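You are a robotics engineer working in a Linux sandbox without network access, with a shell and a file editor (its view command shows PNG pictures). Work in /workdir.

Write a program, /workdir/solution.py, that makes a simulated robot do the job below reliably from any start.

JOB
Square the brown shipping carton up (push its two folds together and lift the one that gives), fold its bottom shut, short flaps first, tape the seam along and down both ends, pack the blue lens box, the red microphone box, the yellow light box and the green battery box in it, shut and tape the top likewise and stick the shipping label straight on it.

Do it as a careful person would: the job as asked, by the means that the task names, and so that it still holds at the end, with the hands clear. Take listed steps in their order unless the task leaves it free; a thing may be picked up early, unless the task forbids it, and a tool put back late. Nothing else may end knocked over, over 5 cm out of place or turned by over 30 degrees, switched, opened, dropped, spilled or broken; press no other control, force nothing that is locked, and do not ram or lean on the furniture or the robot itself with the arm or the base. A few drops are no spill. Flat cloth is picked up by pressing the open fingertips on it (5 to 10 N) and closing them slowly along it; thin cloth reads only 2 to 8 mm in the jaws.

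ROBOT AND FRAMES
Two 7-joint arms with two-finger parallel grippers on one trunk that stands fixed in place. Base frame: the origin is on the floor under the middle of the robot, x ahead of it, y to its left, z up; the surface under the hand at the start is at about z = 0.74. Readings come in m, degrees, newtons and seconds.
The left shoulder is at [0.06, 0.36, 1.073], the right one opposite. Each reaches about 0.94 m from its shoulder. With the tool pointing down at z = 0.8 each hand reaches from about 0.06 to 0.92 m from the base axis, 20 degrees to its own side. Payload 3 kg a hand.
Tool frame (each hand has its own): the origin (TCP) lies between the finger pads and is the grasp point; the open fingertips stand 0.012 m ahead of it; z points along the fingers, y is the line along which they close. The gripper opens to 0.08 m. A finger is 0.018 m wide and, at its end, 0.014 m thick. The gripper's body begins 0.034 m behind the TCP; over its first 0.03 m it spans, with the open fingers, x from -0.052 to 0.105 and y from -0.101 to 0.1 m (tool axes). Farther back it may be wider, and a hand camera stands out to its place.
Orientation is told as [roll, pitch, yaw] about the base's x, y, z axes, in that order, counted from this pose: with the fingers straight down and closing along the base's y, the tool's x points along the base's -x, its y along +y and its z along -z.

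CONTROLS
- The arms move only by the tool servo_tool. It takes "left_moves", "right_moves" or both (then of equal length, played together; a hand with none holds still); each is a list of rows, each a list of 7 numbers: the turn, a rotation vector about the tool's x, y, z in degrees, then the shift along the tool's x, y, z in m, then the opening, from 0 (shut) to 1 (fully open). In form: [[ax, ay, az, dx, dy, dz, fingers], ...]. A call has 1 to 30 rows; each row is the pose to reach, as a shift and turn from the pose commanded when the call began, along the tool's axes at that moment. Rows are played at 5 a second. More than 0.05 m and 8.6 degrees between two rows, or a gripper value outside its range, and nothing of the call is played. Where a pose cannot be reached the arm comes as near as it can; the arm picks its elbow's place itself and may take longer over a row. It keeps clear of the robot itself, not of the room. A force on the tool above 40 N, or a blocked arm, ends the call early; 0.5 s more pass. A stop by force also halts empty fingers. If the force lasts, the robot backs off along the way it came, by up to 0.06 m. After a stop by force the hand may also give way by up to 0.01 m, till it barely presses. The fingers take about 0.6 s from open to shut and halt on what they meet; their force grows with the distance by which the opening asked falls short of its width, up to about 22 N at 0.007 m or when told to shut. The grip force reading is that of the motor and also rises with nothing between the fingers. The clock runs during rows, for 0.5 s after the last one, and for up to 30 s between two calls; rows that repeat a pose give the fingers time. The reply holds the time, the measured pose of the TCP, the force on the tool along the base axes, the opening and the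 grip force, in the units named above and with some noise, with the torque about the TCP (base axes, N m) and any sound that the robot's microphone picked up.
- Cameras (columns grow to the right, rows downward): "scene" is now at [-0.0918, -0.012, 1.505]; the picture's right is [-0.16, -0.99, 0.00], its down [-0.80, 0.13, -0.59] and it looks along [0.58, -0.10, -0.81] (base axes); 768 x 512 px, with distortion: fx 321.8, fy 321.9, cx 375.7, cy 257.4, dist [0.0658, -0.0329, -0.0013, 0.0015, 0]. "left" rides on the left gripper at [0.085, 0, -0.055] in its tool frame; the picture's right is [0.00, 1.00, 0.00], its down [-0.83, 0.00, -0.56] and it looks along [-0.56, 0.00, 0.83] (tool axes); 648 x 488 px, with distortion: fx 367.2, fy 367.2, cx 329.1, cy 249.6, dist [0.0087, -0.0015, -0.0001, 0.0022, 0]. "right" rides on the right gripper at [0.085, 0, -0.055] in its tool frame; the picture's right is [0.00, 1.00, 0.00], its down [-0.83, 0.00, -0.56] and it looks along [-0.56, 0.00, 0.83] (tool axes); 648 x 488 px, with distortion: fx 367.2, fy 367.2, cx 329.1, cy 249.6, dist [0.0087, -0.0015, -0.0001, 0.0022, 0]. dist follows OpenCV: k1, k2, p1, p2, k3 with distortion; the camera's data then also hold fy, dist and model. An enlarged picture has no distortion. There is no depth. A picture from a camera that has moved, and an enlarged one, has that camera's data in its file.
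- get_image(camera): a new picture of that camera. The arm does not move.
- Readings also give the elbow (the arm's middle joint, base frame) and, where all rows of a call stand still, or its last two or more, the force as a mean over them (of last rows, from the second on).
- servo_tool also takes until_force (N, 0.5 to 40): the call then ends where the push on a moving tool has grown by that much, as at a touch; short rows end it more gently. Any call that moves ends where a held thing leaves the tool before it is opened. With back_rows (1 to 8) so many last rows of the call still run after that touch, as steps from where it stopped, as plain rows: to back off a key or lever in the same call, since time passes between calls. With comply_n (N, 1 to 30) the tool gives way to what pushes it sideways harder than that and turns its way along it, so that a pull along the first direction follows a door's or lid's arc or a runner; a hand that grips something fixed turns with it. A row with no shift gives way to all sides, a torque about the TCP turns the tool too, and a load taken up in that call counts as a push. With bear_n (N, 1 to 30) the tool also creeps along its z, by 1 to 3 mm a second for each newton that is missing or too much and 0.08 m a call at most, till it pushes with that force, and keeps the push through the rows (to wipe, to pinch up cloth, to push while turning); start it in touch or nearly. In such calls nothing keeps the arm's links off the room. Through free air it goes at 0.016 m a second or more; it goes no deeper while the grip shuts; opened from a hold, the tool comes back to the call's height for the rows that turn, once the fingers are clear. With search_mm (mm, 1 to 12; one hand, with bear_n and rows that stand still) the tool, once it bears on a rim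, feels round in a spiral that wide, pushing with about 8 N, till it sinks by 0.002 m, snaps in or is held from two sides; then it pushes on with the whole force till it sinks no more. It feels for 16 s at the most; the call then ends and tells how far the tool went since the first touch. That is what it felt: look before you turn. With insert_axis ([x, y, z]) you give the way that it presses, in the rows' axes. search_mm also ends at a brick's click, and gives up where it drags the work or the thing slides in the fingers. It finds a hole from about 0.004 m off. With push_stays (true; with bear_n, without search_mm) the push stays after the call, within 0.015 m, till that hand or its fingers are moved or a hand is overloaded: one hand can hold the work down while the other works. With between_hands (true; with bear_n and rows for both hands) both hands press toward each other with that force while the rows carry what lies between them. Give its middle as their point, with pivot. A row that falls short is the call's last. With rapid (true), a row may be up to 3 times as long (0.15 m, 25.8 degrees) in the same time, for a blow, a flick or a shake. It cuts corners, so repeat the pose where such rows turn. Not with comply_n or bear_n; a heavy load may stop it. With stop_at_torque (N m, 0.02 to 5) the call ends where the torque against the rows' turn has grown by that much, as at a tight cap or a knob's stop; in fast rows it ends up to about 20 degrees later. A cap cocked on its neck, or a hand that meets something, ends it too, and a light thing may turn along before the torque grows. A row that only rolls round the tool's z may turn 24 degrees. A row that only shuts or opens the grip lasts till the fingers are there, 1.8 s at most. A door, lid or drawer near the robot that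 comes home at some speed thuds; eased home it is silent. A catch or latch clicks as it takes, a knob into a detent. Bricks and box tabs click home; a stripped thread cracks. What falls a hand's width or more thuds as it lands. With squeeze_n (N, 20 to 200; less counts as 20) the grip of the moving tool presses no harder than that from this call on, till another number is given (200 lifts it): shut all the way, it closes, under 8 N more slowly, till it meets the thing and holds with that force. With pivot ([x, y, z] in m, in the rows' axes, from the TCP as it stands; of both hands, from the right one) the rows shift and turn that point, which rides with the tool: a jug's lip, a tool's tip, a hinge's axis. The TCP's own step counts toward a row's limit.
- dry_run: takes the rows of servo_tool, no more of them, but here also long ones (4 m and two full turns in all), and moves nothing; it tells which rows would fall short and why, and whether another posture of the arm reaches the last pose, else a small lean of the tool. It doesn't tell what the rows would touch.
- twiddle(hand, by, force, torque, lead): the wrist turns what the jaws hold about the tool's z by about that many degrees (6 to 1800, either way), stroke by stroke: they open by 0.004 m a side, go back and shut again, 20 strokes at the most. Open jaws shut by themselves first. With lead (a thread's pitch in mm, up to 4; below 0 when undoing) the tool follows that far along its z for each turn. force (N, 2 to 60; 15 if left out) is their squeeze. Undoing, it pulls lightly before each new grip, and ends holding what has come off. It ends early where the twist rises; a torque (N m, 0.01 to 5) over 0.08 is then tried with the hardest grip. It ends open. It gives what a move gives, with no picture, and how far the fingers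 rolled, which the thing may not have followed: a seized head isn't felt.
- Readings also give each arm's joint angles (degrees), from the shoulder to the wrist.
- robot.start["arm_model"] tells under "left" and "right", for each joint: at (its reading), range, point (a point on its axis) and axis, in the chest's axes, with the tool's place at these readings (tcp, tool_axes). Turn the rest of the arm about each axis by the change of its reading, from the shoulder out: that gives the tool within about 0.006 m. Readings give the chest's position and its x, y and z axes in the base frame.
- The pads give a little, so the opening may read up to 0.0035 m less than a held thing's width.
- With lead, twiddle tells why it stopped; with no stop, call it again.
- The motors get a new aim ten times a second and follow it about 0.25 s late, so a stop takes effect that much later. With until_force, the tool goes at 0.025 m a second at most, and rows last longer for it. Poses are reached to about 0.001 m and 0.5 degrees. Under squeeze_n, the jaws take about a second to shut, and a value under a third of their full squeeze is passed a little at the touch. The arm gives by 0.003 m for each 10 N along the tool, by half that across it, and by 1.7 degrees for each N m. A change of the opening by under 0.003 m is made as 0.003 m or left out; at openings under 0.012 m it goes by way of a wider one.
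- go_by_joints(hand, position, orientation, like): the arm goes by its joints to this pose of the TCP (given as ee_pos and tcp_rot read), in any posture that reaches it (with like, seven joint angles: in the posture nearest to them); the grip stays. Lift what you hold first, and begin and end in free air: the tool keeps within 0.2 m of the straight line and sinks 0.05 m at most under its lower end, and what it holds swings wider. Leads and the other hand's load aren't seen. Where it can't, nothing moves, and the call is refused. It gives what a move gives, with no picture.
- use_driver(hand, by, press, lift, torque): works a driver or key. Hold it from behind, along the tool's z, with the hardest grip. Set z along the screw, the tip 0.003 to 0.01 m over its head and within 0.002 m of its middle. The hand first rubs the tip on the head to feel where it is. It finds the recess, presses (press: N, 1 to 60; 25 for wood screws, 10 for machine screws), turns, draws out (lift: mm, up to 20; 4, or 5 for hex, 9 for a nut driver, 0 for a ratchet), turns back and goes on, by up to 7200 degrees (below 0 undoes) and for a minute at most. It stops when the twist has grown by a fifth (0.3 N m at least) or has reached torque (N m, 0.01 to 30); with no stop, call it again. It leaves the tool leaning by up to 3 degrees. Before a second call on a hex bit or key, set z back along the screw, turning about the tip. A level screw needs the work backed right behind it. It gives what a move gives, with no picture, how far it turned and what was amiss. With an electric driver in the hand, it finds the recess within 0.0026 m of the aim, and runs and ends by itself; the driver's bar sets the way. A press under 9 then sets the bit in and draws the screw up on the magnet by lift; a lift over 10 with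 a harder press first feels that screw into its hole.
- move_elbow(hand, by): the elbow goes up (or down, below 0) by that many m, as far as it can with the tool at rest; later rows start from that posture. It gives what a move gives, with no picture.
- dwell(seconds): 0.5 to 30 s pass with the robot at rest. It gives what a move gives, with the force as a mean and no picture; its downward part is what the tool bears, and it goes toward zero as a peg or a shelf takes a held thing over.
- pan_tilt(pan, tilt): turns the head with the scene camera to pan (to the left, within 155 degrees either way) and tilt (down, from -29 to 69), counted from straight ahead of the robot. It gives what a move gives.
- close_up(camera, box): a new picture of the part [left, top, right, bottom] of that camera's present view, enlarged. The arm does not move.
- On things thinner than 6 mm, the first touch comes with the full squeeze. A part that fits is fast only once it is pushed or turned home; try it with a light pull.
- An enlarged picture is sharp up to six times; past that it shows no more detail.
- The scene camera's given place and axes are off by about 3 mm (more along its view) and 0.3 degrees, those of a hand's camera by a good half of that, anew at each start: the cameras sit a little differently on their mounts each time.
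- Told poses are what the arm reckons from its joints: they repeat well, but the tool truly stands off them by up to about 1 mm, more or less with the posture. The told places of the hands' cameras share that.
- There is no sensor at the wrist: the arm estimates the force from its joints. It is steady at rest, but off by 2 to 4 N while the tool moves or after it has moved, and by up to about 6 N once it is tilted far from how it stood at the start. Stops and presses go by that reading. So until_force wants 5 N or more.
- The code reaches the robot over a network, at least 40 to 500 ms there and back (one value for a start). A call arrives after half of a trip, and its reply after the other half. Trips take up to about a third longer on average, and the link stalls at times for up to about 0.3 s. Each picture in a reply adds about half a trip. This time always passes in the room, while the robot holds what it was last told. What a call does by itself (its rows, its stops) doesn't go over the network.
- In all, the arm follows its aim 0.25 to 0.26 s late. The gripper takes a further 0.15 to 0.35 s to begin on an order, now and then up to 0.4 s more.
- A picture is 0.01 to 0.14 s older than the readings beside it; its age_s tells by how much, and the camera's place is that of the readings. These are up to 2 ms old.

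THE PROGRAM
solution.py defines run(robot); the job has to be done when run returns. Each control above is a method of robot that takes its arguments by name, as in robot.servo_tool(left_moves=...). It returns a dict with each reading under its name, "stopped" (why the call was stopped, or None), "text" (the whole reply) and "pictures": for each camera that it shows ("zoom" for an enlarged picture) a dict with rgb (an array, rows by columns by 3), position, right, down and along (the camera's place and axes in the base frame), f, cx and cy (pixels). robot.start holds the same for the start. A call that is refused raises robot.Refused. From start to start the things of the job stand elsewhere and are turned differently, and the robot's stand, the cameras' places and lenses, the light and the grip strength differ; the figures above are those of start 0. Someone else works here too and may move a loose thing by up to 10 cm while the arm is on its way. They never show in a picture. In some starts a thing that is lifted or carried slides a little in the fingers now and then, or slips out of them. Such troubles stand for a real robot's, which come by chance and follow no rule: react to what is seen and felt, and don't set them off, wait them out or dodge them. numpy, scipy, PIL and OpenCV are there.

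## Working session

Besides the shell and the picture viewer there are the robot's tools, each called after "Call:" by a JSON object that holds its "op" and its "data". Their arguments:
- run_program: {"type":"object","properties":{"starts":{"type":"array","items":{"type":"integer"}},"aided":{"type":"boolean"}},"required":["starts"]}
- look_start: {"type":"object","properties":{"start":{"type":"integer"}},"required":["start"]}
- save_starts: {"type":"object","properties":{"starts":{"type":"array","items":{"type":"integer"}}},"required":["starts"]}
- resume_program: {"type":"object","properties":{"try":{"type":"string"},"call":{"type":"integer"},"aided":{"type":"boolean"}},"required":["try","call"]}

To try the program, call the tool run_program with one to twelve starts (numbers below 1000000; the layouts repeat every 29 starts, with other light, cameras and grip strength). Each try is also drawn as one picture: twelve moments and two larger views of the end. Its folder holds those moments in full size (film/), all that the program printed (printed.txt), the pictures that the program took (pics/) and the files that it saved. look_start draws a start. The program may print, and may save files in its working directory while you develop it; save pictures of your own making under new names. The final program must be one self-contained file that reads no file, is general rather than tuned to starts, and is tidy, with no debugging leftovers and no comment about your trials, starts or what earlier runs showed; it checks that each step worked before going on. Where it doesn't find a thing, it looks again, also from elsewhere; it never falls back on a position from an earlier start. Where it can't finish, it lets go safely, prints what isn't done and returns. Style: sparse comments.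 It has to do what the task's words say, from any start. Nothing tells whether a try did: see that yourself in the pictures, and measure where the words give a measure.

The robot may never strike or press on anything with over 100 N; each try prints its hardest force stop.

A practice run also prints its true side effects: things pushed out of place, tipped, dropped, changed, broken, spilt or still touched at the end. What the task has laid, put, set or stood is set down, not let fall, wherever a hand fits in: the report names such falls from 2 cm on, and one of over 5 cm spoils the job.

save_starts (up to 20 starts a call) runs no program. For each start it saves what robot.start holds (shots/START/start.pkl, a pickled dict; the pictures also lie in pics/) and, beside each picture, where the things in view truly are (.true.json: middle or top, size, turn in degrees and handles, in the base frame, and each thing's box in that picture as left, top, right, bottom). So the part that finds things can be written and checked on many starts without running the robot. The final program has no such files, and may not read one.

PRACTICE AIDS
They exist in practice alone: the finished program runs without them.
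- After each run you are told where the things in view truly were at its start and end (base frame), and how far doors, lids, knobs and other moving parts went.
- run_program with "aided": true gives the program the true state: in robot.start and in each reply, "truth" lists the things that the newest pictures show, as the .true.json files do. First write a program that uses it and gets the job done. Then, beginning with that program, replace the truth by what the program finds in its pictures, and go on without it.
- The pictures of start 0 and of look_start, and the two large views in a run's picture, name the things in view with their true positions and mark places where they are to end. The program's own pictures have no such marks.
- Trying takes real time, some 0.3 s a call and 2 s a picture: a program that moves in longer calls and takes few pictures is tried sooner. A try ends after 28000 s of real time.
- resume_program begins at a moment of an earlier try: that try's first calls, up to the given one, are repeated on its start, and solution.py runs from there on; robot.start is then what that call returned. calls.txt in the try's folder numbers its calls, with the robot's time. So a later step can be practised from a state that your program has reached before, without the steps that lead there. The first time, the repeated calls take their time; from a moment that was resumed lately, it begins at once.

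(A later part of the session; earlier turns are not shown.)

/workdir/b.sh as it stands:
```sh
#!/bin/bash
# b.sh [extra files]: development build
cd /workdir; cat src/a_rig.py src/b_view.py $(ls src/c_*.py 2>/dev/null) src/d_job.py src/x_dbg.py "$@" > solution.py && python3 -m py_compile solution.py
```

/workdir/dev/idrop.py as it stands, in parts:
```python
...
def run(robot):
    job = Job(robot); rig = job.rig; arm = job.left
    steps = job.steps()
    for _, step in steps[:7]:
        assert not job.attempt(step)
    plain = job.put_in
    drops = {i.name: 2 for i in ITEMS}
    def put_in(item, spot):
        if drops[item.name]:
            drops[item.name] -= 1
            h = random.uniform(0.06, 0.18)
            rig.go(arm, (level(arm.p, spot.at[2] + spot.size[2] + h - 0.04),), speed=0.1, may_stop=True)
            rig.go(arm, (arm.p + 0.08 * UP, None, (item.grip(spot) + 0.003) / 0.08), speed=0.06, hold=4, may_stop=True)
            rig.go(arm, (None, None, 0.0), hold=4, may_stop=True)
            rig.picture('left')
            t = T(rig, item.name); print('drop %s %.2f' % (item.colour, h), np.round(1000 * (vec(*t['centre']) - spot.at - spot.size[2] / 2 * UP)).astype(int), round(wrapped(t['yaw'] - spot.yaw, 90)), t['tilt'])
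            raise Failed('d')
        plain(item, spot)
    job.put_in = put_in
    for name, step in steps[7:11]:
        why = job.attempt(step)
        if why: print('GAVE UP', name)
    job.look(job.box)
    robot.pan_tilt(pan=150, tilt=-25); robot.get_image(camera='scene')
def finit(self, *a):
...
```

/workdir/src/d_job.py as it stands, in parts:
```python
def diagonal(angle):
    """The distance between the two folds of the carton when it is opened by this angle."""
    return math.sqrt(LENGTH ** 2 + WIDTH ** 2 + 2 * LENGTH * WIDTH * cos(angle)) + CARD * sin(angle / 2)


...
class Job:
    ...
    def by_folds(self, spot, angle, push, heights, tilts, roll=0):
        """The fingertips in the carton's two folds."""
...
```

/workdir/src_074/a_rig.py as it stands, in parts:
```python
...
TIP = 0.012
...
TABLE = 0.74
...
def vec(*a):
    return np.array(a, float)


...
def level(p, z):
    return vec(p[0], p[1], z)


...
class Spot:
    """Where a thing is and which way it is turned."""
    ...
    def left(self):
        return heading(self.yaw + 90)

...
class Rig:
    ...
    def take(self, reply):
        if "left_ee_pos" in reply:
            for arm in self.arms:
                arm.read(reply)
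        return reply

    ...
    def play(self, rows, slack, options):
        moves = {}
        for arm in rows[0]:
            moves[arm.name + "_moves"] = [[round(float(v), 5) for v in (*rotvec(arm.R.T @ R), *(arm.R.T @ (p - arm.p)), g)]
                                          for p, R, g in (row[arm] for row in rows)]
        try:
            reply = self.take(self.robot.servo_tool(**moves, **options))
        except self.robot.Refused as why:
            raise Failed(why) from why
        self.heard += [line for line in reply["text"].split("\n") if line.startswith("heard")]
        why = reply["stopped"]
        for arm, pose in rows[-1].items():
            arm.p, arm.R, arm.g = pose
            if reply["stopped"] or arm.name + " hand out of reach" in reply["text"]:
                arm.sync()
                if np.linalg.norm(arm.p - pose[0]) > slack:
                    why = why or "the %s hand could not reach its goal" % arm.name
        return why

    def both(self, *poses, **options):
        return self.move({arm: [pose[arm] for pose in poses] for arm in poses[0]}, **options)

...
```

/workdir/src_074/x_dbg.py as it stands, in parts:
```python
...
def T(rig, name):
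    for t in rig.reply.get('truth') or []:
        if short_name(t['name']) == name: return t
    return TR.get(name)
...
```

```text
truly, at the start (base frame, m): brown shipping carton middle [0.447, 0.134, 0.742], turned -88.0 degrees; blue lens box middle [0.508, 0.437, 0.766], turned -86.0 degrees; brown shipping carton inside top [0.402, 0.132, 0.823], turned -88.0 degrees; red microphone box middle [0.482, 0.349, 0.76], turned -2.0 degrees; yellow light box middle [0.375, 0.439, 0.759], turned 3.0 degrees; green battery box middle [0.358, 0.349, 0.758], turned -5.0 degrees; shipping label middle [0.5, -0.347, 0.825], turned -90.0 degrees; shallow goods tray middle [0.43, 0.395, 0.747], turned -90.0 degrees; carton leaflet middle [0.813, 0.099, 0.873], turned -90.0 degrees; brown shipping carton back top flap middle [0.545, -0.022, 0.751], turned to 0.0 degrees (shut 90.0, open 0.0); brown shipping carton front top flap middle [0.538, 0.138, 0.742], turned to 0.0 degrees (shut 90.0, open 0.0); brown shipping carton left top flap middle [0.533, 0.168, 0.748], turned to 0.0 degrees (shut 90.0, open 0.0); brown shipping carton back wall middle [0.454, -0.026, 0.751], turned to 178.0 degrees (shut 90.0, open 0.0); brown shipping carton left wall middle [0.446, 0.164, 0.748], turned to 2.0 degrees (shut 90.0, open 0.0); brown shipping carton back bottom flap middle [0.362, -0.03, 0.751], turned to 0.0 degrees (shut 90.0, open 0.0); red tape gun middle [0.44, -0.223, 0.779], turned 0.0 degrees
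truly, at the end (base frame, m): brown shipping carton middle [0.431, 0.165, 0.742], turned -90.0 degrees; blue lens box middle [0.508, 0.437, 0.766], turned -86.0 degrees; brown shipping carton inside top [0.386, 0.165, 0.823], turned -90.0 degrees; red microphone box middle [0.482, 0.349, 0.76], turned -2.0 degrees; yellow light box middle [0.375, 0.439, 0.759], turned 3.0 degrees; green battery box middle [0.358, 0.349, 0.758], turned -5.0 degrees; shipping label middle [0.5, -0.347, 0.825], turned -90.0 degrees; label feeder middle [0.526, -0.347, 0.787], turned -90.0 degrees; shallow goods tray middle [0.43, 0.395, 0.747], turned -90.0 degrees
truly, parts that move: brown shipping carton back top flap turns from 90 (shut) to 0 (open) degrees: 0 at the start, 0 to 0.4 on the way, 0.4 at the end; brown shipping carton front top flap turns from 90 (shut) to 0 (open) degrees: 0 at the start, 0 to 0.1 on the way, -0 at the end; brown shipping carton left top flap turns from 90 (shut) to 0 (open) degrees: 0 at the start, 0 to 0.4 on the way, 0.4 at the end; brown shipping carton back wall turns from 90 (shut) to 0 (open) degrees: 178 at the start, 134.9 to 178 on the way, 170.9 at the end; brown shipping carton left wall turns from 90 (shut) to 0 (open) degrees: 2 at the start, 2 to 45.1 on the way, 9.1 at the end; brown shipping carton back bottom flap turns from 90 (shut) to 0 (open) degrees: 0 at the start, 0 to 0.4 on the way, 0.4 at the end; brown shipping carton right top flap turns from 90 (shut) to 0 (open) degrees: -0 at the start, -0 to 0.1 on the way, 0 at the end; brown shipping carton right bottom flap turns from 90 (shut) to 0 (open) degrees: -0 at the start, -0 to -0 on the way, 0 at the end
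Stopped: the flat carton was not found. Not done: squaring the carton up, folding the bottom's short flaps, folding the bottom's long flaps, taping the bottom, turning the carton over, opening the top, packing the blue lens box, packing the red microphone box, packing the yellow light box, packing the green battery box, folding the top shut, taping the top, laying the label on, pressing the label down.

start 334: the program ran to its end; ended at 674 s after 333 calls; force stops 0; side effects: none; picture: runs/087_start334/film.png
truly, at the start (base frame, m): brown shipping carton middle [0.511, 0.067, 0.742], turned -102.0 degrees; blue lens box middle [0.563, 0.374, 0.766], turned -86.0 degrees; brown shipping carton inside top [0.467, 0.076, 0.823], turned -102.0 degrees; red microphone box middle [0.537, 0.286, 0.76], turned -2.0 degrees; yellow light box middle [0.43, 0.375, 0.759], turned 3.0 degrees; green battery box middle [0.413, 0.285, 0.758], turned -5.0 degrees; shipping label middle [0.561, -0.41, 0.825], turned -90.0 degrees; brown shipping carton back top flap middle [0.569, -0.108, 0.751], turned to 0.0 degrees (shut 90.0, open 0.0); red tape gun middle [0.5, -0.286, 0.779], turned 0.0 degrees; brown shipping carton back wall middle [0.479, -0.09, 0.751], turned to 178.0 degrees (shut 90.0, open 0.0); shallow goods tray middle [0.485, 0.331, 0.747], turned -90.0 degrees; brown shipping carton front top flap middle [0.601, 0.049, 0.742], turned to 0.0 degrees (shut 90.0, open 0.0); brown shipping carton left top flap middle [0.603, 0.079, 0.748], turned to 0.0 degrees (shut 90.0, open 0.0); label feeder middle [0.587, -0.41, 0.787], turned -90.0 degrees; packing tool board middle [0.501, -0.348, 0.745], turned -90.0 degrees; brown shipping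 carton back bottom flap middle [0.39, -0.072, 0.751], turned to 0.0 degrees (shut 90.0, open 0.0)
truly, at the end (base frame, m): brown shipping carton middle [0.509, 0.135, 0.792], turned 0.0 degrees; blue lens box middle [0.438, 0.068, 0.769], turned 178.0 degrees; brown shipping carton inside top [0.508, 0.054, 0.748], turned 0.0 degrees; red microphone box middle [0.516, 0.052, 0.759], turned -90.0 degrees; yellow light box middle [0.514, 0.084, 0.79], turned -90.0 degrees; green battery box middle [0.513, 0.015, 0.789], turned 0.0 degrees; shipping label middle [0.487, 0.017, 0.845], turned -90.0 degrees; brown shipping carton back top flap middle [0.511, 0.012, 0.843], turned to 90.0 degrees (shut 90.0, open 0.0); brown shipping carton front top flap middle [0.508, 0.095, 0.843], turned to 90.1 degrees (shut 90.0, open 0.0); brown shipping carton back wall middle [0.511, -0.028, 0.792], turned to 91.3 degrees (shut 90.0, open 0.0); brown shipping carton right top flap middle [0.581, 0.052, 0.839], turned to 89.8 degrees (shut 90.0, open 0.0); brown shipping carton left top flap middle [0.439, 0.055, 0.839], turned to 89.8 degrees (shut 90.0, open 0.0); red tape gun middle [0.503, -0.285, 0.779], turned 0.0 degrees; shallow goods tray middle [0.485, 0.331, 0.747], turned -90.0 degrees; brown shipping carton right wall middle [0.622, 0.053, 0.792], turned to 88.7 degrees (shut 90.0, open 0.0); brown shipping carton back bottom flap middle [0.511, 0.012, 0.742], turned to 90.0 degrees (shut 90.0, open 0.0)
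truly, parts that move: brown shipping carton back top flap turns from 90 (shut) to 0 (open) degrees: 0 at the start, -83.7 to 90.3 on the way, 90 at the end; brown shipping carton back wall turns from 90 (shut) to 0 (open) degrees: 178 at the start, 45 to 178 on the way, 91.3 at the end; brown shipping carton front top flap turns from 90 (shut) to 0 (open) degrees: 0 at the start, -83.6 to 90.3 on the way, 90.1 at the end; brown shipping carton left top flap turns from 90 (shut) to 0 (open) degrees: 0 at the start, 0 to 111.8 on the way, 89.8 at the end; brown shipping carton back bottom flap turns from 90 (shut) to 0 (open) degrees: 0 at the start, 0 to 90.3 on the way, 90 at the end; brown shipping carton left bottom flap turns from 90 (shut) to 0 (open) degrees: 0 at the start, 0 to 172 on the way, 89.7 at the end; brown shipping carton right wall turns from 90 (shut) to 0 (open) degrees: 2 at the start, 2 to 135 on the way, 88.7 at the end; brown shipping carton left wall turns from 90 (shut) to 0 (open) degrees: 2 at the start, 2 to 135 on the way, 88.7 at the end
The carton is packed, taped and labelled.

start 335: the program ran to its end; ended at 656 s after 340 calls; force stops 0; side effects: none; picture: runs/087_start335/film.png
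truly, at the start (base frame, m): brown shipping carton middle [0.552, 0.038, 0.742], turned -83.0 degrees; blue lens box middle [0.657, 0.324, 0.766], turned -91.0 degrees; brown shipping carton inside top [0.508, 0.032, 0.823], turned -83.0 degrees; red microphone box middle [0.624, 0.238, 0.76], turned -7.0 degrees; yellow light box middle [0.525, 0.337, 0.759], turned -2.0 degrees; green battery box middle [0.5, 0.249, 0.758], turned -10.0 degrees; shipping label middle [0.583, -0.457, 0.825], turned -95.0 degrees; brown shipping carton back top flap middle [0.663, -0.109, 0.751], turned to 0.0 degrees (shut 90.0, open 0.0); red tape gun middle [0.533, -0.328, 0.779], turned -5.0 degrees; brown shipping carton back wall middle [0.573, -0.121, 0.751], turned to 178.0 degrees (shut 90.0, open 0.0); brown shipping carton back bottom flap middle [0.482, -0.133, 0.751], turned to 0.0 degrees (shut 90.0, open 0.0); label feeder middle [0.609, -0.459, 0.787], turned -95.0 degrees; shallow goods tray middle [0.576, 0.289, 0.747], turned -95.0 degrees; packing tool board middle [0.528, -0.39, 0.745], turned -95.0 degrees; brown shipping carton front top flap middle [0.643, 0.05, 0.742], turned to 0.0 degrees (shut 90.0, open 0.0); carton leaflet middle [0.887, 0.034, 0.873], turned -79.0 degrees
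truly, at the end (base frame, m): brown shipping carton middle [0.547, 0.122, 0.792], turned 0.0 degrees; blue lens box middle [0.476, 0.052, 0.769], turned 177.0 degrees; brown shipping carton inside top [0.547, 0.04, 0.748], turned 0.0 degrees; red microphone box middle [0.553, 0.038, 0.759], turned -90.0 degrees; yellow light box middle [0.551, 0.07, 0.79], turned -90.0 degrees; green battery box middle [0.55, 0.0, 0.789], turned 0.0 degrees; shipping label middle [0.52, 0.001, 0.845], turned -90.0 degrees; brown shipping carton back top flap middle [0.55, -0.001, 0.843], turned to 90.1 degrees (shut 90.0, open 0.0); brown shipping carton front top flap middle [0.547, 0.081, 0.843], turned to 90.2 degrees (shut 90.0, open 0.0); brown shipping carton back wall middle [0.55, -0.042, 0.792], turned to 91.2 degrees (shut 90.0, open 0.0); brown shipping carton right top flap middle [0.619, 0.039, 0.839], turned to 89.9 degrees (shut 90.0, open 0.0); brown shipping carton left top flap middle [0.477, 0.041, 0.839], turned to 89.9 degrees (shut 90.0, open 0.0); shallow goods tray middle [0.576, 0.289, 0.747], turned -95.0 degrees; red tape gun middle [0.539, -0.329, 0.779], turned -5.0 degrees; brown shipping carton right wall middle [0.66, 0.039, 0.792], turned to 88.8 degrees (shut 90.0, open 0.0); brown shipping carton left wall middle [0.436, 0.04, 0.792], turned to 88.8 degrees (shut 90.0, open 0.0)
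truly, parts that move: brown shipping carton back top flap turns from 90 (shut) to 0 (open) degrees: 0 at the start, -83.3 to 90.3 on the way, 90.1 at the end; brown shipping carton back wall turns from 90 (shut) to 0 (open) degrees: 178 at the start, 45 to 178 on the way, 91.2 at the end; brown shipping carton back bottom flap turns from 90 (shut) to 0 (open) degrees: 0 at the start, 0 to 90.3 on the way, 90 at the end; brown shipping carton front top flap turns from 90 (shut) to 0 (open) degrees: 0 at the start, -82.9 to 90.3 on the way, 90.2 at the end; brown shipping carton left wall turns from 90 (shut) to 0 (open) degrees: 2 at the start, 2 to 135 on the way, 88.8 at the end; brown shipping carton left bottom flap turns from 90 (shut) to 0 (open) degrees: 0 at the start, 0 to 172 on the way, 89.7 at the end; brown shipping carton right wall turns from 90 (shut) to 0 (open) degrees: 2 at the start, 2 to 135 on the way, 88.8 at the end; brown shipping carton right bottom flap turns from 90 (shut) to 0 (open) degrees: -0 at the start, -0 to 172 on the way, 89.7 at the end
The carton is packed, taped and labelled.

start 336: the program ran to its end; ended at 740 s after 328 calls; force stops 0; side effects: none; picture: runs/087_start336/film.png
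truly, at the start (base frame, m): brown shipping carton middle [0.557, 0.113, 0.742], turned -99.0 degrees; blue lens box middle [0.612, 0.415, 0.766], turned -86.0 degrees; brown shipping carton inside top [0.513, 0.12, 0.823], turned -99.0 degrees; red microphone box middle [0.585, 0.327, 0.76], turned -2.0 degrees; yellow light box middle [0.479, 0.417, 0.759], turned 3.0 degrees; green battery box middle [0.461, 0.327, 0.758], turned -5.0 degrees; shipping label middle [0.603, -0.369, 0.825], turned -90.0 degrees; shallow goods tray middle [0.533, 0.373, 0.747], turned -90.0 degrees; brown shipping carton back top flap middle [0.624, -0.059, 0.751], turned to 0.0 degrees (shut 90.0, open 0.0); brown shipping carton back wall middle [0.533, -0.045, 0.751], turned to 178.0 degrees (shut 90.0, open 0.0); brown shipping carton front top flap middle [0.648, 0.099, 0.742], turned to 0.0 degrees (shut 90.0, open 0.0); brown shipping carton back bottom flap middle [0.443, -0.031, 0.751], turned to 0.0 degrees (shut 90.0, open 0.0); brown shipping carton left top flap middle [0.648, 0.13, 0.748], turned to 0.0 degrees (shut 90.0, open 0.0); red tape gun middle [0.543, -0.244, 0.779], turned 0.0 degrees; brown shipping carton left wall middle [0.562, 0.143, 0.748], turned to 2.0 degrees (shut 90.0, open 0.0); brown shipping carton left bottom flap middle [0.475, 0.156, 0.748], turned to 0.0 degrees (shut 90.0, open 0.0)
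truly, at the end (base frame, m): brown shipping carton middle [0.541, 0.125, 0.792], turned 0.0 degrees; blue lens box middle [0.469, 0.054, 0.769], turned 177.0 degrees; brown shipping carton inside top [0.542, 0.044, 0.748], turned 0.0 degrees; red microphone box middle [0.546, 0.042, 0.759], turned -89.0 degrees; yellow light box middle [0.544, 0.074, 0.79], turned -89.0 degrees; green battery box middle [0.543, 0.006, 0.789], turned 1.0 degrees; shipping label middle [0.517, 0.004, 0.845], turned -90.0 degrees; brown shipping carton front top flap middle [0.541, 0.085, 0.843], turned to 90.2 degrees (shut 90.0, open 0.0); brown shipping carton back top flap middle [0.545, 0.002, 0.843], turned to 90.1 degrees (shut 90.0, open 0.0); brown shipping carton back wall middle [0.545, -0.038, 0.792], turned to 91.1 degrees (shut 90.0, open 0.0); red tape gun middle [0.545, -0.246, 0.779], turned 0.0 degrees; brown shipping carton right top flap middle [0.614, 0.043, 0.839], turned to 89.9 degrees (shut 90.0, open 0.0); brown shipping carton left top flap middle [0.472, 0.044, 0.839], turned to 89.9 degrees (shut 90.0, open 0.0); shallow goods tray middle [0.533, 0.373, 0.747], turned -90.0 degrees; brown shipping carton right wall middle [0.655, 0.044, 0.792], turned to 88.9 degrees (shut 90.0, open 0.0); brown shipping carton left wall middle [0.431, 0.043, 0.792], turned to 88.9 degrees (shut 90.0, open 0.0)
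truly, parts that move: brown shipping carton back top flap turns from 90 (shut) to 0 (open) degrees: 0 at the start, -83.2 to 90.3 on the way, 90.1 at the end; brown shipping carton back wall turns from 90 (shut) to 0 (open) degrees: 178 at the start, 45 to 178 on the way, 91.1 at the end; brown shipping carton front top flap turns from 90 (shut) to 0 (open) degrees: 0 at the start, -83.9 to 90.3 on the way, 90.2 at the end; brown shipping carton back bottom flap turns from 90 (shut) to 0 (open) degrees: 0 at the start, 0 to 90.4 on the way, 90 at the end; brown shipping carton left top flap turns from 90 (shut) to 0 (open) degrees: 0 at the start, 0 to 111.5 on the way, 89.9 at the end; brown shipping carton left wall turns from 90 (shut) to 0 (open) degrees: 2 at the start, 2 to 135 on the way, 88.9 at the end; brown shipping carton left bottom flap turns from 90 (shut) to 0 (open) degrees: 0 at the start, 0 to 172 on the way, 89.7 at the end; brown shipping carton front bottom flap turns from 90 (shut) to 0 (open) degrees: 0 at the start, 0 to 90.4 on the way, 90 at the end
The carton is packed, taped and labelled.
```

```bash
cd /workdir && sed -n 1,60p runs/087_start333/calls.txt | sed 's/servo_tool/sv/; s/get_image/IMG/' | tr '\n' ';'; echo; ls runs/087_start333/pics/*.png | xargs -n1 basename | head -30 | tr '\n' ' '; ls runs/087_start333/film; grep -n "def flat_shape" -A14 src/b_view.py
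```

```text
1 1.3 s sv;2 4.7 s sv;3 6.0 s pan_tilt;4 6.2 s IMG;5 6.7 s close_up;6 7.6 s IMG;7 8.0 s IMG;8 10.0 s sv;9 11.6 s go_by_joints;10 11.9 s IMG;11 14.5 s sv;12 14.8 s IMG;13 15.2 s IMG;14 17.4 s sv;15 18.6 s sv;16 20.3 s sv;17 21.6 s sv;18 23.8 s sv;19 24.9 s sv;20 27.1 s sv;21 28.5 s go_by_joints;22 28.8 s IMG;23 29.2 s IMG;24 31.4 s sv;25 33.0 s sv;26 35.5 s sv;27 38.3 s sv;28 40.7 s sv;29 46.6 s sv;30 50.8 s sv;31 53.5 s sv;32 57.3 s sv;33 62.1 s sv;34 64.0 s sv;35 66.4 s sv;36 68.0 s sv;37 72.7 s sv;38 74.2 s go_by_joints;39 76.0 s go_by_joints;40 76.3 s IMG;41 76.7 s IMG;42 80.8 s sv;43 83.4 s sv;44 84.7 s pan_tilt;45 85.0 s IMG;46 85.4 s close_up;47 90.3 s sv;48 92.0 s go_by_joints;49 92.3 s IMG;50 92.7 s IMG;51 96.8 s sv;52 99.6 s sv;53 100.8 s pan_tilt;54 101.1 s IMG;55 101.6 s close_up;56 109.4 s sv;57 112.1 s go_by_joints;58 112.3 s IMG;59 112.8 s IMG;60 114.3 s sv;
000_left.png 000_right.png 000_scene.png 005_scene.png 006_zoom.png 007_left.png 008_right.png 012_right.png 014_left.png 015_right.png 026_left.png 028_right.png 052_left.png 053_right.png 058_scene.png 059_zoom.png 063_left.png 064_right.png 069_scene.png 070_zoom.png 074_left.png 075_right.png 080_scene.png 081_zoom.png 085_left.png 086_right.png 091_scene.png 092_zoom.png 098_left.png 099_right.png 00_0s.png
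01_29s.png
02_54s.png
03_90s.png
04_127s.png
05_164s.png
06_190s.png
07_229s.png
08_280s.png
09_344s.png
10_369s.png
11_397s.png
121:def flat_shape(spot):
122-    end, width = (LENGTH + WIDTH) / 2 - CARD, both_ways(WALL + 2 * FLAP)
123-    return [block(spot, both_ways(WALL), both_ways(LENGTH + WIDTH), (0, 0.01)), block(spot, width, (-end, end), (0, 0.006)),
124-            block(spot, width, (-end, LENGTH - 2 * CARD - end), (0.01, 0.014))]
125-
126-
127-def gun_shape(spot):
128-    return [block(spot, (-0.123, 0.012), both_ways(GUN_HANDLE), (-0.013, 0.013)),
129-            disc(spot.at + 0.0663 * spot.ahead + 0.027 * spot.left, 0.036, (0.024, 0.026))]
130-
131-
132-def label_shape(spot):
133-    return [block(spot, *map(both_ways, LABEL_SIZE), (0.0,))]
134-
135-xargs: basename: terminated by signal 13
```

View /workdir/runs/087_start333/film.png

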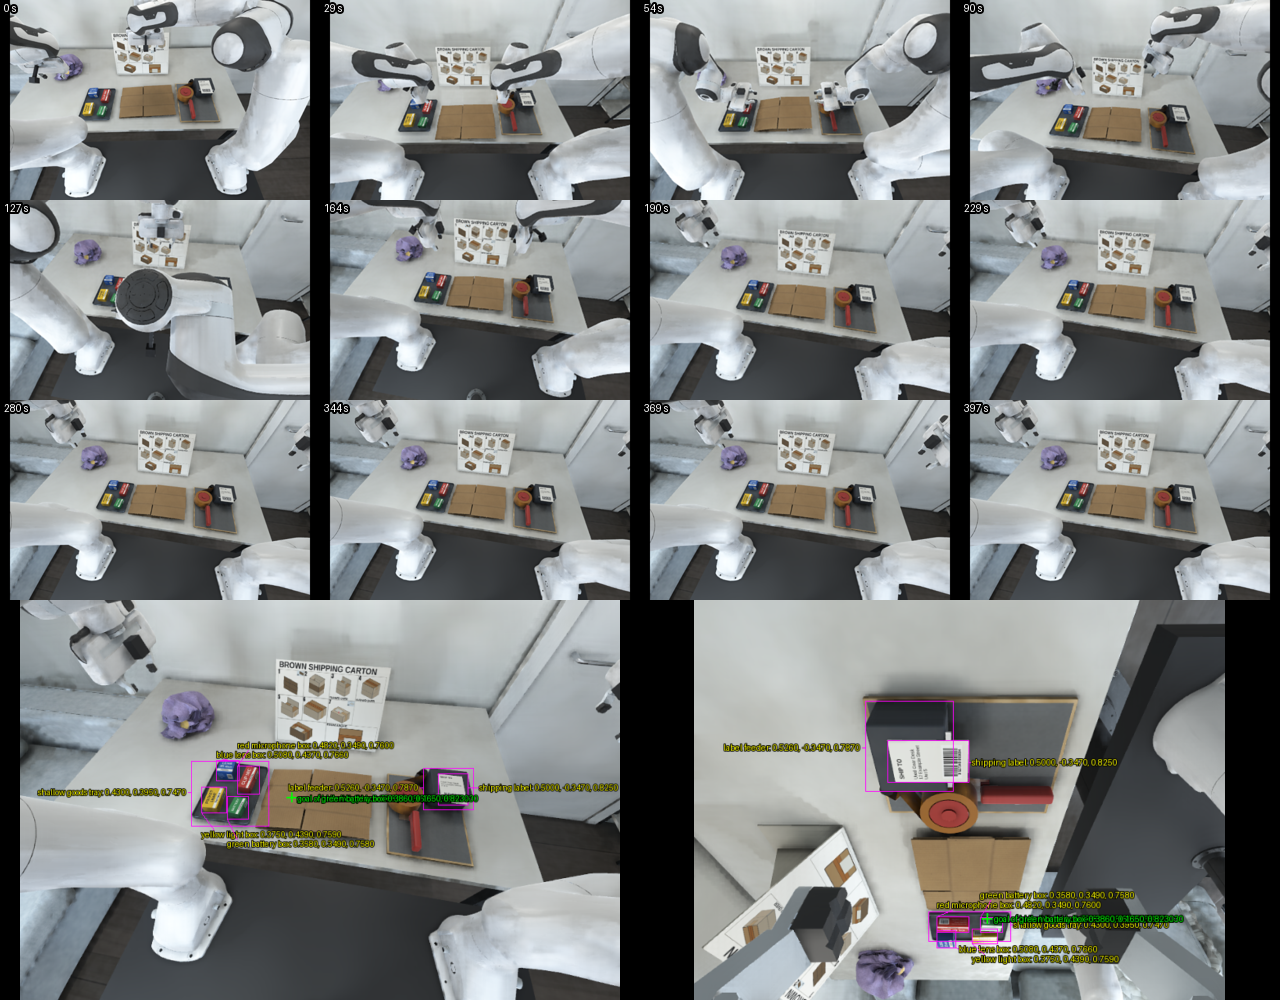

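```bash
cd /workdir && cat > solution.py <<'E'
def run(robot):
    s = robot.start
    print({k: s[k] for k in s if k.endswith(('pos', 'wrist_force', 'tcp_rot', 'angles'))}, s.get('stopped'))
    print(s['text'].split('head pan')[-1])
    r = robot.get_image(camera='scene'); robot.close_up(camera='scene', box=[250,130,520,330])
    print([(t['name'][21:], t.get('centre'), t.get('yaw'), t.get('tilt'), t.get('now')) for t in r.get('truth') or [] if 'wall' in t['name'] or t['name'].endswith('carton')])
    robot.pan_tilt(pan=150, tilt=-25); robot.get_image(camera='scene')
E
```

```text
(no output)
```

Call:
{"op": "resume_program", "data": {"try": "087_start333", "call": 30, "aided": true}}

```text
start 333: the program ran to its end; ended at 55 s after 4 calls; force stops 0; side effects: gear carton is still touched; gear carton right is still touched; gear carton back is still touched; picture: runs/088_start333/film.png
truly, at the start (base frame, m): brown shipping carton middle [0.447, 0.134, 0.742], turned -88.0 degrees; blue lens box middle [0.508, 0.437, 0.766], turned -86.0 degrees; brown shipping carton inside top [0.402, 0.132, 0.823], turned -88.0 degrees; red microphone box middle [0.482, 0.349, 0.76], turned -2.0 degrees; yellow light box middle [0.375, 0.439, 0.759], turned 3.0 degrees; green battery box middle [0.358, 0.349, 0.758], turned -5.0 degrees; shipping label middle [0.5, -0.347, 0.825], turned -90.0 degrees; shallow goods tray middle [0.43, 0.395, 0.747], turned -90.0 degrees; carton leaflet middle [0.813, 0.099, 0.873], turned -90.0 degrees; brown shipping carton back top flap middle [0.545, -0.022, 0.751], turned to 0.0 degrees (shut 90.0, open 0.0); brown shipping carton front top flap middle [0.538, 0.138, 0.742], turned to 0.0 degrees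 (shut 90.0, open 0.0); brown shipping carton left top flap middle [0.533, 0.168, 0.748], turned to 0.0 degrees (shut 90.0, open 0.0); brown shipping carton back wall middle [0.454, -0.026, 0.751], turned to 178.0 degrees (shut 90.0, open 0.0); brown shipping carton left wall middle [0.446, 0.164, 0.748], turned to 2.0 degrees (shut 90.0, open 0.0); brown shipping carton back bottom flap middle [0.362, -0.03, 0.751], turned to 0.0 degrees (shut 90.0, open 0.0); red tape gun middle [0.44, -0.223, 0.779], turned 0.0 degrees
truly, at the end (base frame, m): brown shipping carton middle [0.429, 0.139, 0.909], turned -90.0 degrees; blue lens box middle [0.508, 0.437, 0.766], turned -86.0 degrees; brown shipping carton inside top [0.384, 0.111, 0.986], turned -90.0 degrees; red microphone box middle [0.482, 0.349, 0.76], turned -2.0 degrees; yellow light box middle [0.375, 0.439, 0.759], turned 3.0 degrees; green battery box middle [0.358, 0.349, 0.758], turned -5.0 degrees; shipping label middle [0.5, -0.347, 0.825], turned -90.0 degrees; brown shipping carton left wall middle [0.429, 0.17, 0.983], turned to 44.7 degrees (shut 90.0, open 0.0); brown shipping carton right wall middle [0.43, -0.039, 0.905], turned to 44.7 degrees (shut 90.0, open 0.0); brown shipping carton back wall middle [0.43, -0.008, 0.979], turned to 135.3 degrees (shut 90.0, open 0.0); brown shipping carton left top flap middle [0.516, 0.17, 0.983], turned to 0.0 degrees (shut 90.0, open 0.0); brown shipping carton right top flap middle [0.517, -0.038, 0.905], turned to 0.1 degrees (shut 90.0, open 0.0); brown shipping carton left bottom flap middle [0.341, 0.169, 0.983], turned to 0.2 degrees (shut 90.0, open 0.0); brown shipping carton right bottom flap middle [0.342, -0.039, 0.905], turned to 0.0 degrees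 (shut 90.0, open 0.0); brown shipping carton front top flap middle [0.52, 0.139, 0.909], turned to 0.0 degrees (shut 90.0, open 0.0); brown shipping carton front bottom flap middle [0.338, 0.138, 0.909], turned to 0.1 degrees (shut 90.0, open 0.0)
truly, parts that move: brown shipping carton back top flap turns from 90 (shut) to 0 (open) degrees: 0 at the start, 0 to 0 on the way, 0 at the end; brown shipping carton front top flap turns from 90 (shut) to 0 (open) degrees: 0 at the start, 0 to 0.1 on the way, 0 at the end; brown shipping carton left top flap turns from 90 (shut) to 0 (open) degrees: 0 at the start, 0 to 0 on the way, 0 at the end; brown shipping carton back wall turns from 90 (shut) to 0 (open) degrees: 178 at the start, 134.9 to 178 on the way, 135.3 at the end; brown shipping carton left wall turns from 90 (shut) to 0 (open) degrees: 2 at the start, 2 to 45.1 on the way, 44.7 at the end; brown shipping carton back bottom flap turns from 90 (shut) to 0 (open) degrees: 0 at the start, 0 to 0 on the way, 0 at the end; brown shipping carton left bottom flap turns from 90 (shut) to 0 (open) degrees: 0 at the start, 0 to 0.2 on the way, 0.2 at the end; brown shipping carton front bottom flap turns from 90 (shut) to 0 (open) degrees: 0 at the start, 0 to 0.1 on the way, 0.1 at the end
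{'left_ee_pos': [0.4293, 0.2531, 0.9426], 'left_tcp_rot': [0.3, -45.1, -89.8], 'left_wrist_force': [-1.8, 1.3, -1.9], 'left_joint angles': [39.2, -15.1, -38.3, 157.5, 53.3, 46.7, -130.0], 'right_ee_pos': [0.4312, -0.1246, 0.9424], 'right_tcp_rot': [0.1, -45.0, 90.3], 'right_wrist_force': [-0.5, -4.1, -1.8], 'right_joint angles': [-3.7, -7.8, 26.2, 152.2, 76.7, 45.8, -129.9]} None
, tilt: [-0.1, 49.8]
[('', [0.429, 0.139, 0.908], -90.0, 20, None), (' left wall', [0.429, 0.17, 0.984], None, None, 45.0), (' back wall', [0.43, -0.007, 0.98], None, None, 135.0)]
```

Call:
{"op": "resume_program", "data": {"try": "087_start333", "call": 31, "aided": true}}

```text
start 333: the program ran to its end; ended at 58 s after 4 calls; force stops 0; side effects: none; picture: runs/089_start333/film.png
truly, at the start (base frame, m): brown shipping carton middle [0.447, 0.134, 0.742], turned -88.0 degrees; blue lens box middle [0.508, 0.437, 0.766], turned -86.0 degrees; brown shipping carton inside top [0.402, 0.132, 0.823], turned -88.0 degrees; red microphone box middle [0.482, 0.349, 0.76], turned -2.0 degrees; yellow light box middle [0.375, 0.439, 0.759], turned 3.0 degrees; green battery box middle [0.358, 0.349, 0.758], turned -5.0 degrees; shipping label middle [0.5, -0.347, 0.825], turned -90.0 degrees; shallow goods tray middle [0.43, 0.395, 0.747], turned -90.0 degrees; carton leaflet middle [0.813, 0.099, 0.873], turned -90.0 degrees; brown shipping carton back top flap middle [0.545, -0.022, 0.751], turned to 0.0 degrees (shut 90.0, open 0.0); brown shipping carton front top flap middle [0.538, 0.138, 0.742], turned to 0.0 degrees (shut 90.0, open 0.0); brown shipping carton left top flap middle [0.533, 0.168, 0.748], turned to 0.0 degrees (shut 90.0, open 0.0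); brown shipping carton back wall middle [0.454, -0.026, 0.751], turned to 178.0 degrees (shut 90.0, open 0.0); brown shipping carton left wall middle [0.446, 0.164, 0.748], turned to 2.0 degrees (shut 90.0, open 0.0); brown shipping carton back bottom flap middle [0.362, -0.03, 0.751], turned to 0.0 degrees (shut 90.0, open 0.0); red tape gun middle [0.44, -0.223, 0.779], turned 0.0 degrees
truly, at the end (base frame, m): brown shipping carton middle [0.431, 0.165, 0.742], turned -90.0 degrees; brown shipping carton inside top [0.386, 0.165, 0.824], turned -90.0 degrees; red microphone box middle [0.482, 0.349, 0.76], turned -2.0 degrees; green battery box middle [0.358, 0.349, 0.758], turned -5.0 degrees; shipping label middle [0.5, -0.347, 0.825], turned -90.0 degrees; brown shipping carton left wall middle [0.43, 0.197, 0.762], turned to 11.8 degrees (shut 90.0, open 0.0); red tape gun middle [0.44, -0.223, 0.779], turned 0.0 degrees; brown shipping carton left bottom flap middle [0.343, 0.197, 0.762], turned to 0.5 degrees (shut 90.0, open 0.0); brown shipping carton left top flap middle [0.518, 0.198, 0.762], turned to 0.4 degrees (shut 90.0, open 0.0); brown shipping carton back wall middle [0.432, 0.009, 0.778], turned to 168.2 degrees (shut 90.0, open 0.0); brown shipping carton right bottom flap middle [0.345, -0.024, 0.758], turned to 0.0 degrees (shut 90.0, open 0.0); brown shipping carton back bottom flap middle [0.34, 0.008, 0.778], turned to 0.4 degrees (shut 90.0, open 0.0); brown shipping carton back top flap middle [0.523, 0.009, 0.778], turned to 0.4 degrees (shut 90.0, open 0.0); brown shipping carton front bottom flap middle [0.339, 0.165, 0.742], turned to 0.0 degrees (shut 90.0, open 0.0); brown shipping carton front top flap middle [0.522, 0.166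, 0.742], turned to -0.0 degrees (shut 90.0, open 0.0); shallow goods tray middle [0.43, 0.395, 0.747], turned -90.0 degrees
truly, parts that move: brown shipping carton back top flap turns from 90 (shut) to 0 (open) degrees: 0 at the start, 0 to 0.4 on the way, 0.4 at the end; brown shipping carton front top flap turns from 90 (shut) to 0 (open) degrees: 0 at the start, 0 to 0.1 on the way, -0 at the end; brown shipping carton left top flap turns from 90 (shut) to 0 (open) degrees: 0 at the start, 0 to 0.4 on the way, 0.4 at the end; brown shipping carton back wall turns from 90 (shut) to 0 (open) degrees: 178 at the start, 134.9 to 178 on the way, 168.2 at the end; brown shipping carton left wall turns from 90 (shut) to 0 (open) degrees: 2 at the start, 2 to 45.1 on the way, 11.8 at the end; brown shipping carton back bottom flap turns from 90 (shut) to 0 (open) degrees: 0 at the start, 0 to 0.4 on the way, 0.4 at the end; brown shipping carton right wall turns from 90 (shut) to 0 (open) degrees: 45.1 at the start, 11.8 to 45.1 on the way, 11.8 at the end; brown shipping carton right top flap turns from 90 (shut) to 0 (open) degrees: 0.1 at the start, 0 to 0.1 on the way, 0 at the end
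{'left_ee_pos': [0.429, 0.2504, 0.9323], 'left_tcp_rot': [3.7, -85.0, -93.3], 'left_wrist_force': [1.1, 0.0, -2.0], 'left_joint angles': [34.6, 17.5, -49.0, 148.3, 80.6, 101.7, -163.3], 'right_ee_pos': [0.4307, -0.1219, 0.9322], 'right_tcp_rot': [-1.1, -85.2, 91.4], 'right_wrist_force': [-0.5, -1.3, -0.3], 'right_joint angles': [-10.8, 11.4, 17.1, 149.9, 92.8, 80.4, -161.0]} None
, tilt: [-0.1, 49.8]
heard: thud
[('', [0.431, 0.165, 0.742], -90.0, 0, None), (' left wall', [0.43, 0.197, 0.762], None, None, 11.8), (' right wall', [0.432, -0.024, 0.758], None, None, 11.8), (' back wall', [0.432, 0.009, 0.778], None, None, 168.2)]
```

```bash
cd /workdir && cat > dev/j1.py <<'E'

def run(robot):
    job = Job(robot); rig = job.rig
    for a in job.arms: a.g = 0.6
    edge = {a: a.p + a.R @ vec(-0.009, 0, TIP) for a in job.arms}
    d = edge[job.left] - edge[job.right]
    middle = Spot(level((edge[job.left] + edge[job.right]) / 2, TABLE), math.degrees(math.atan2(-d[0], d[1])))
    print(middle, np.linalg.norm(d), diagonal(45) - 0.006, edge[job.left][2], edge[job.right][2])
    def held(spot, angle, height=0.2, tilt=85, roll=90, push=0.003):
        return job.by_folds(spot, angle, push, (height, height), (tilt, tilt), roll)
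    def show(tilt):
        rig.take(robot.get_image(camera='scene'))
        c, l = T(rig, 'C'), T(rig, 'C left wall')
        print(tilt, c['centre'], c['tilt'], l['centre'], l['now'], 'F', job.left.force, job.right.force, [np.round(1000 * (a.at - a.p), 1) for a in job.arms])
    show(45)
    robot.get_image(camera='left'); robot.get_image(camera='right')
    for tilt in (55, 65, 75, 85):
        rig.both(held(middle, 45, tilt=tilt, roll=0), speed=0.05, spin=20)
        show(tilt)
    robot.get_image(camera='left'); robot.get_image(camera='right')
    robot.pan_tilt(pan=150, tilt=-25); robot.get_image(camera='scene')
E
./b.sh dev/j1.py
```

```text
(no output)
```

Call:
{"op": "resume_program", "data": {"try": "087_start333", "call": 30, "aided": true}}

```text
start 333: the program ran to its end; ended at 63 s after 15 calls; force stops 0; side effects: none; picture: runs/090_start333/film.png
truly, at the start (base frame, m): brown shipping carton middle [0.447, 0.134, 0.742], turned -88.0 degrees; blue lens box middle [0.508, 0.437, 0.766], turned -86.0 degrees; brown shipping carton inside top [0.402, 0.132, 0.823], turned -88.0 degrees; red microphone box middle [0.482, 0.349, 0.76], turned -2.0 degrees; yellow light box middle [0.375, 0.439, 0.759], turned 3.0 degrees; green battery box middle [0.358, 0.349, 0.758], turned -5.0 degrees; shipping label middle [0.5, -0.347, 0.825], turned -90.0 degrees; shallow goods tray middle [0.43, 0.395, 0.747], turned -90.0 degrees; carton leaflet middle [0.813, 0.099, 0.873], turned -90.0 degrees; brown shipping carton back top flap middle [0.545, -0.022, 0.751], turned to 0.0 degrees (shut 90.0, open 0.0); brown shipping carton front top flap middle [0.538, 0.138, 0.742], turned to 0.0 degrees (shut 90.0, open 0.0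); brown shipping carton left top flap middle [0.533, 0.168, 0.748], turned to 0.0 degrees (shut 90.0, open 0.0); brown shipping carton back wall middle [0.454, -0.026, 0.751], turned to 178.0 degrees (shut 90.0, open 0.0); brown shipping carton left wall middle [0.446, 0.164, 0.748], turned to 2.0 degrees (shut 90.0, open 0.0); brown shipping carton back bottom flap middle [0.362, -0.03, 0.751], turned to 0.0 degrees (shut 90.0, open 0.0); red tape gun middle [0.44, -0.223, 0.779], turned 0.0 degrees
truly, at the end (base frame, m): brown shipping carton inside top [0.385, 0.181, 0.83], turned -90.0 degrees; shipping label middle [0.5, -0.347, 0.825], turned -90.0 degrees; red tape gun middle [0.44, -0.223, 0.779], turned 0.0 degrees; label feeder middle [0.526, -0.347, 0.787], turned -90.0 degrees; carton leaflet middle [0.813, 0.099, 0.873], turned -90.0 degrees
truly, parts that move: brown shipping carton back top flap turns from 90 (shut) to 0 (open) degrees: 0 at the start, 0 to 0.3 on the way, 0.3 at the end; brown shipping carton front top flap turns from 90 (shut) to 0 (open) degrees: 0 at the start, 0 to 1.4 on the way, 1.1 at the end; brown shipping carton left top flap turns from 90 (shut) to 0 (open) degrees: 0 at the start, -0.4 to 0 on the way, -0.4 at the end; brown shipping carton back wall turns from 90 (shut) to 0 (open) degrees: 178 at the start, 134.9 to 178 on the way, 168.3 at the end; brown shipping carton left wall turns from 90 (shut) to 0 (open) degrees: 2 at the start, 2 to 45.1 on the way, 11.7 at the end; brown shipping carton back bottom flap turns from 90 (shut) to 0 (open) degrees: 0 at the start, -0.4 to 0 on the way, -0.4 at the end; brown shipping carton right wall turns from 90 (shut) to 0 (open) degrees: 45.1 at the start, 11.7 to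 45.1 on the way, 11.7 at the end; brown shipping carton right top flap turns from 90 (shut) to 0 (open) degrees: 0.1 at the start, 0.1 to 0.4 on the way, 0.4 at the end
Spot(at=array([0.4303, 0.0642, 0.74  ]), yaw=0.277690713799459) 0.3480027485003982 0.34735500434695615 0.9405047158023306 0.9402786925802596
45 [0.429, 0.139, 0.908] 20 [0.429, 0.17, 0.984] 45.0 F [-1.8  1.3 -1.9] [-0.5 -4.1 -1.8] [array([0., 0., 0.]), array([0., 0., 0.])]
55 [0.428, 0.146, 0.918] 18 [0.428, 0.176, 0.982] 37.2 F [-0.4  0.8 -2.6] [-0.7 -3.8 -0.1] [array([-0.4, -0.6, -0.1]), array([-0.4,  0.1, -0.1])]
65 [0.429, 0.148, 0.917] 17 [0.428, 0.177, 0.978] 35.8 F [ 0.7  1.4 -2.5] [-0.1 -2.3 -1.3] [array([-0. , -0.5, -0.2]), array([ 0.3,  0.2, -1. ])]
75 [0.427, 0.188, 0.76] 8 [0.428, 0.219, 0.793] 18.4 F [-0.3  0.9 -1.8] [ 1.  -2.2  0.9] [array([-0.6, -0.4, -0.7]), array([-0.3,  0.5, -0.1])]
85 [0.43, 0.187, 0.749] 4 [0.43, 0.217, 0.771] 11.7 F [-0.3  1.4 -1.7] [-1.3 -0.7 -1.9] [array([ 0. , -0.9,  0.4]), array([-0.2, -0.2,  0.5])]
```

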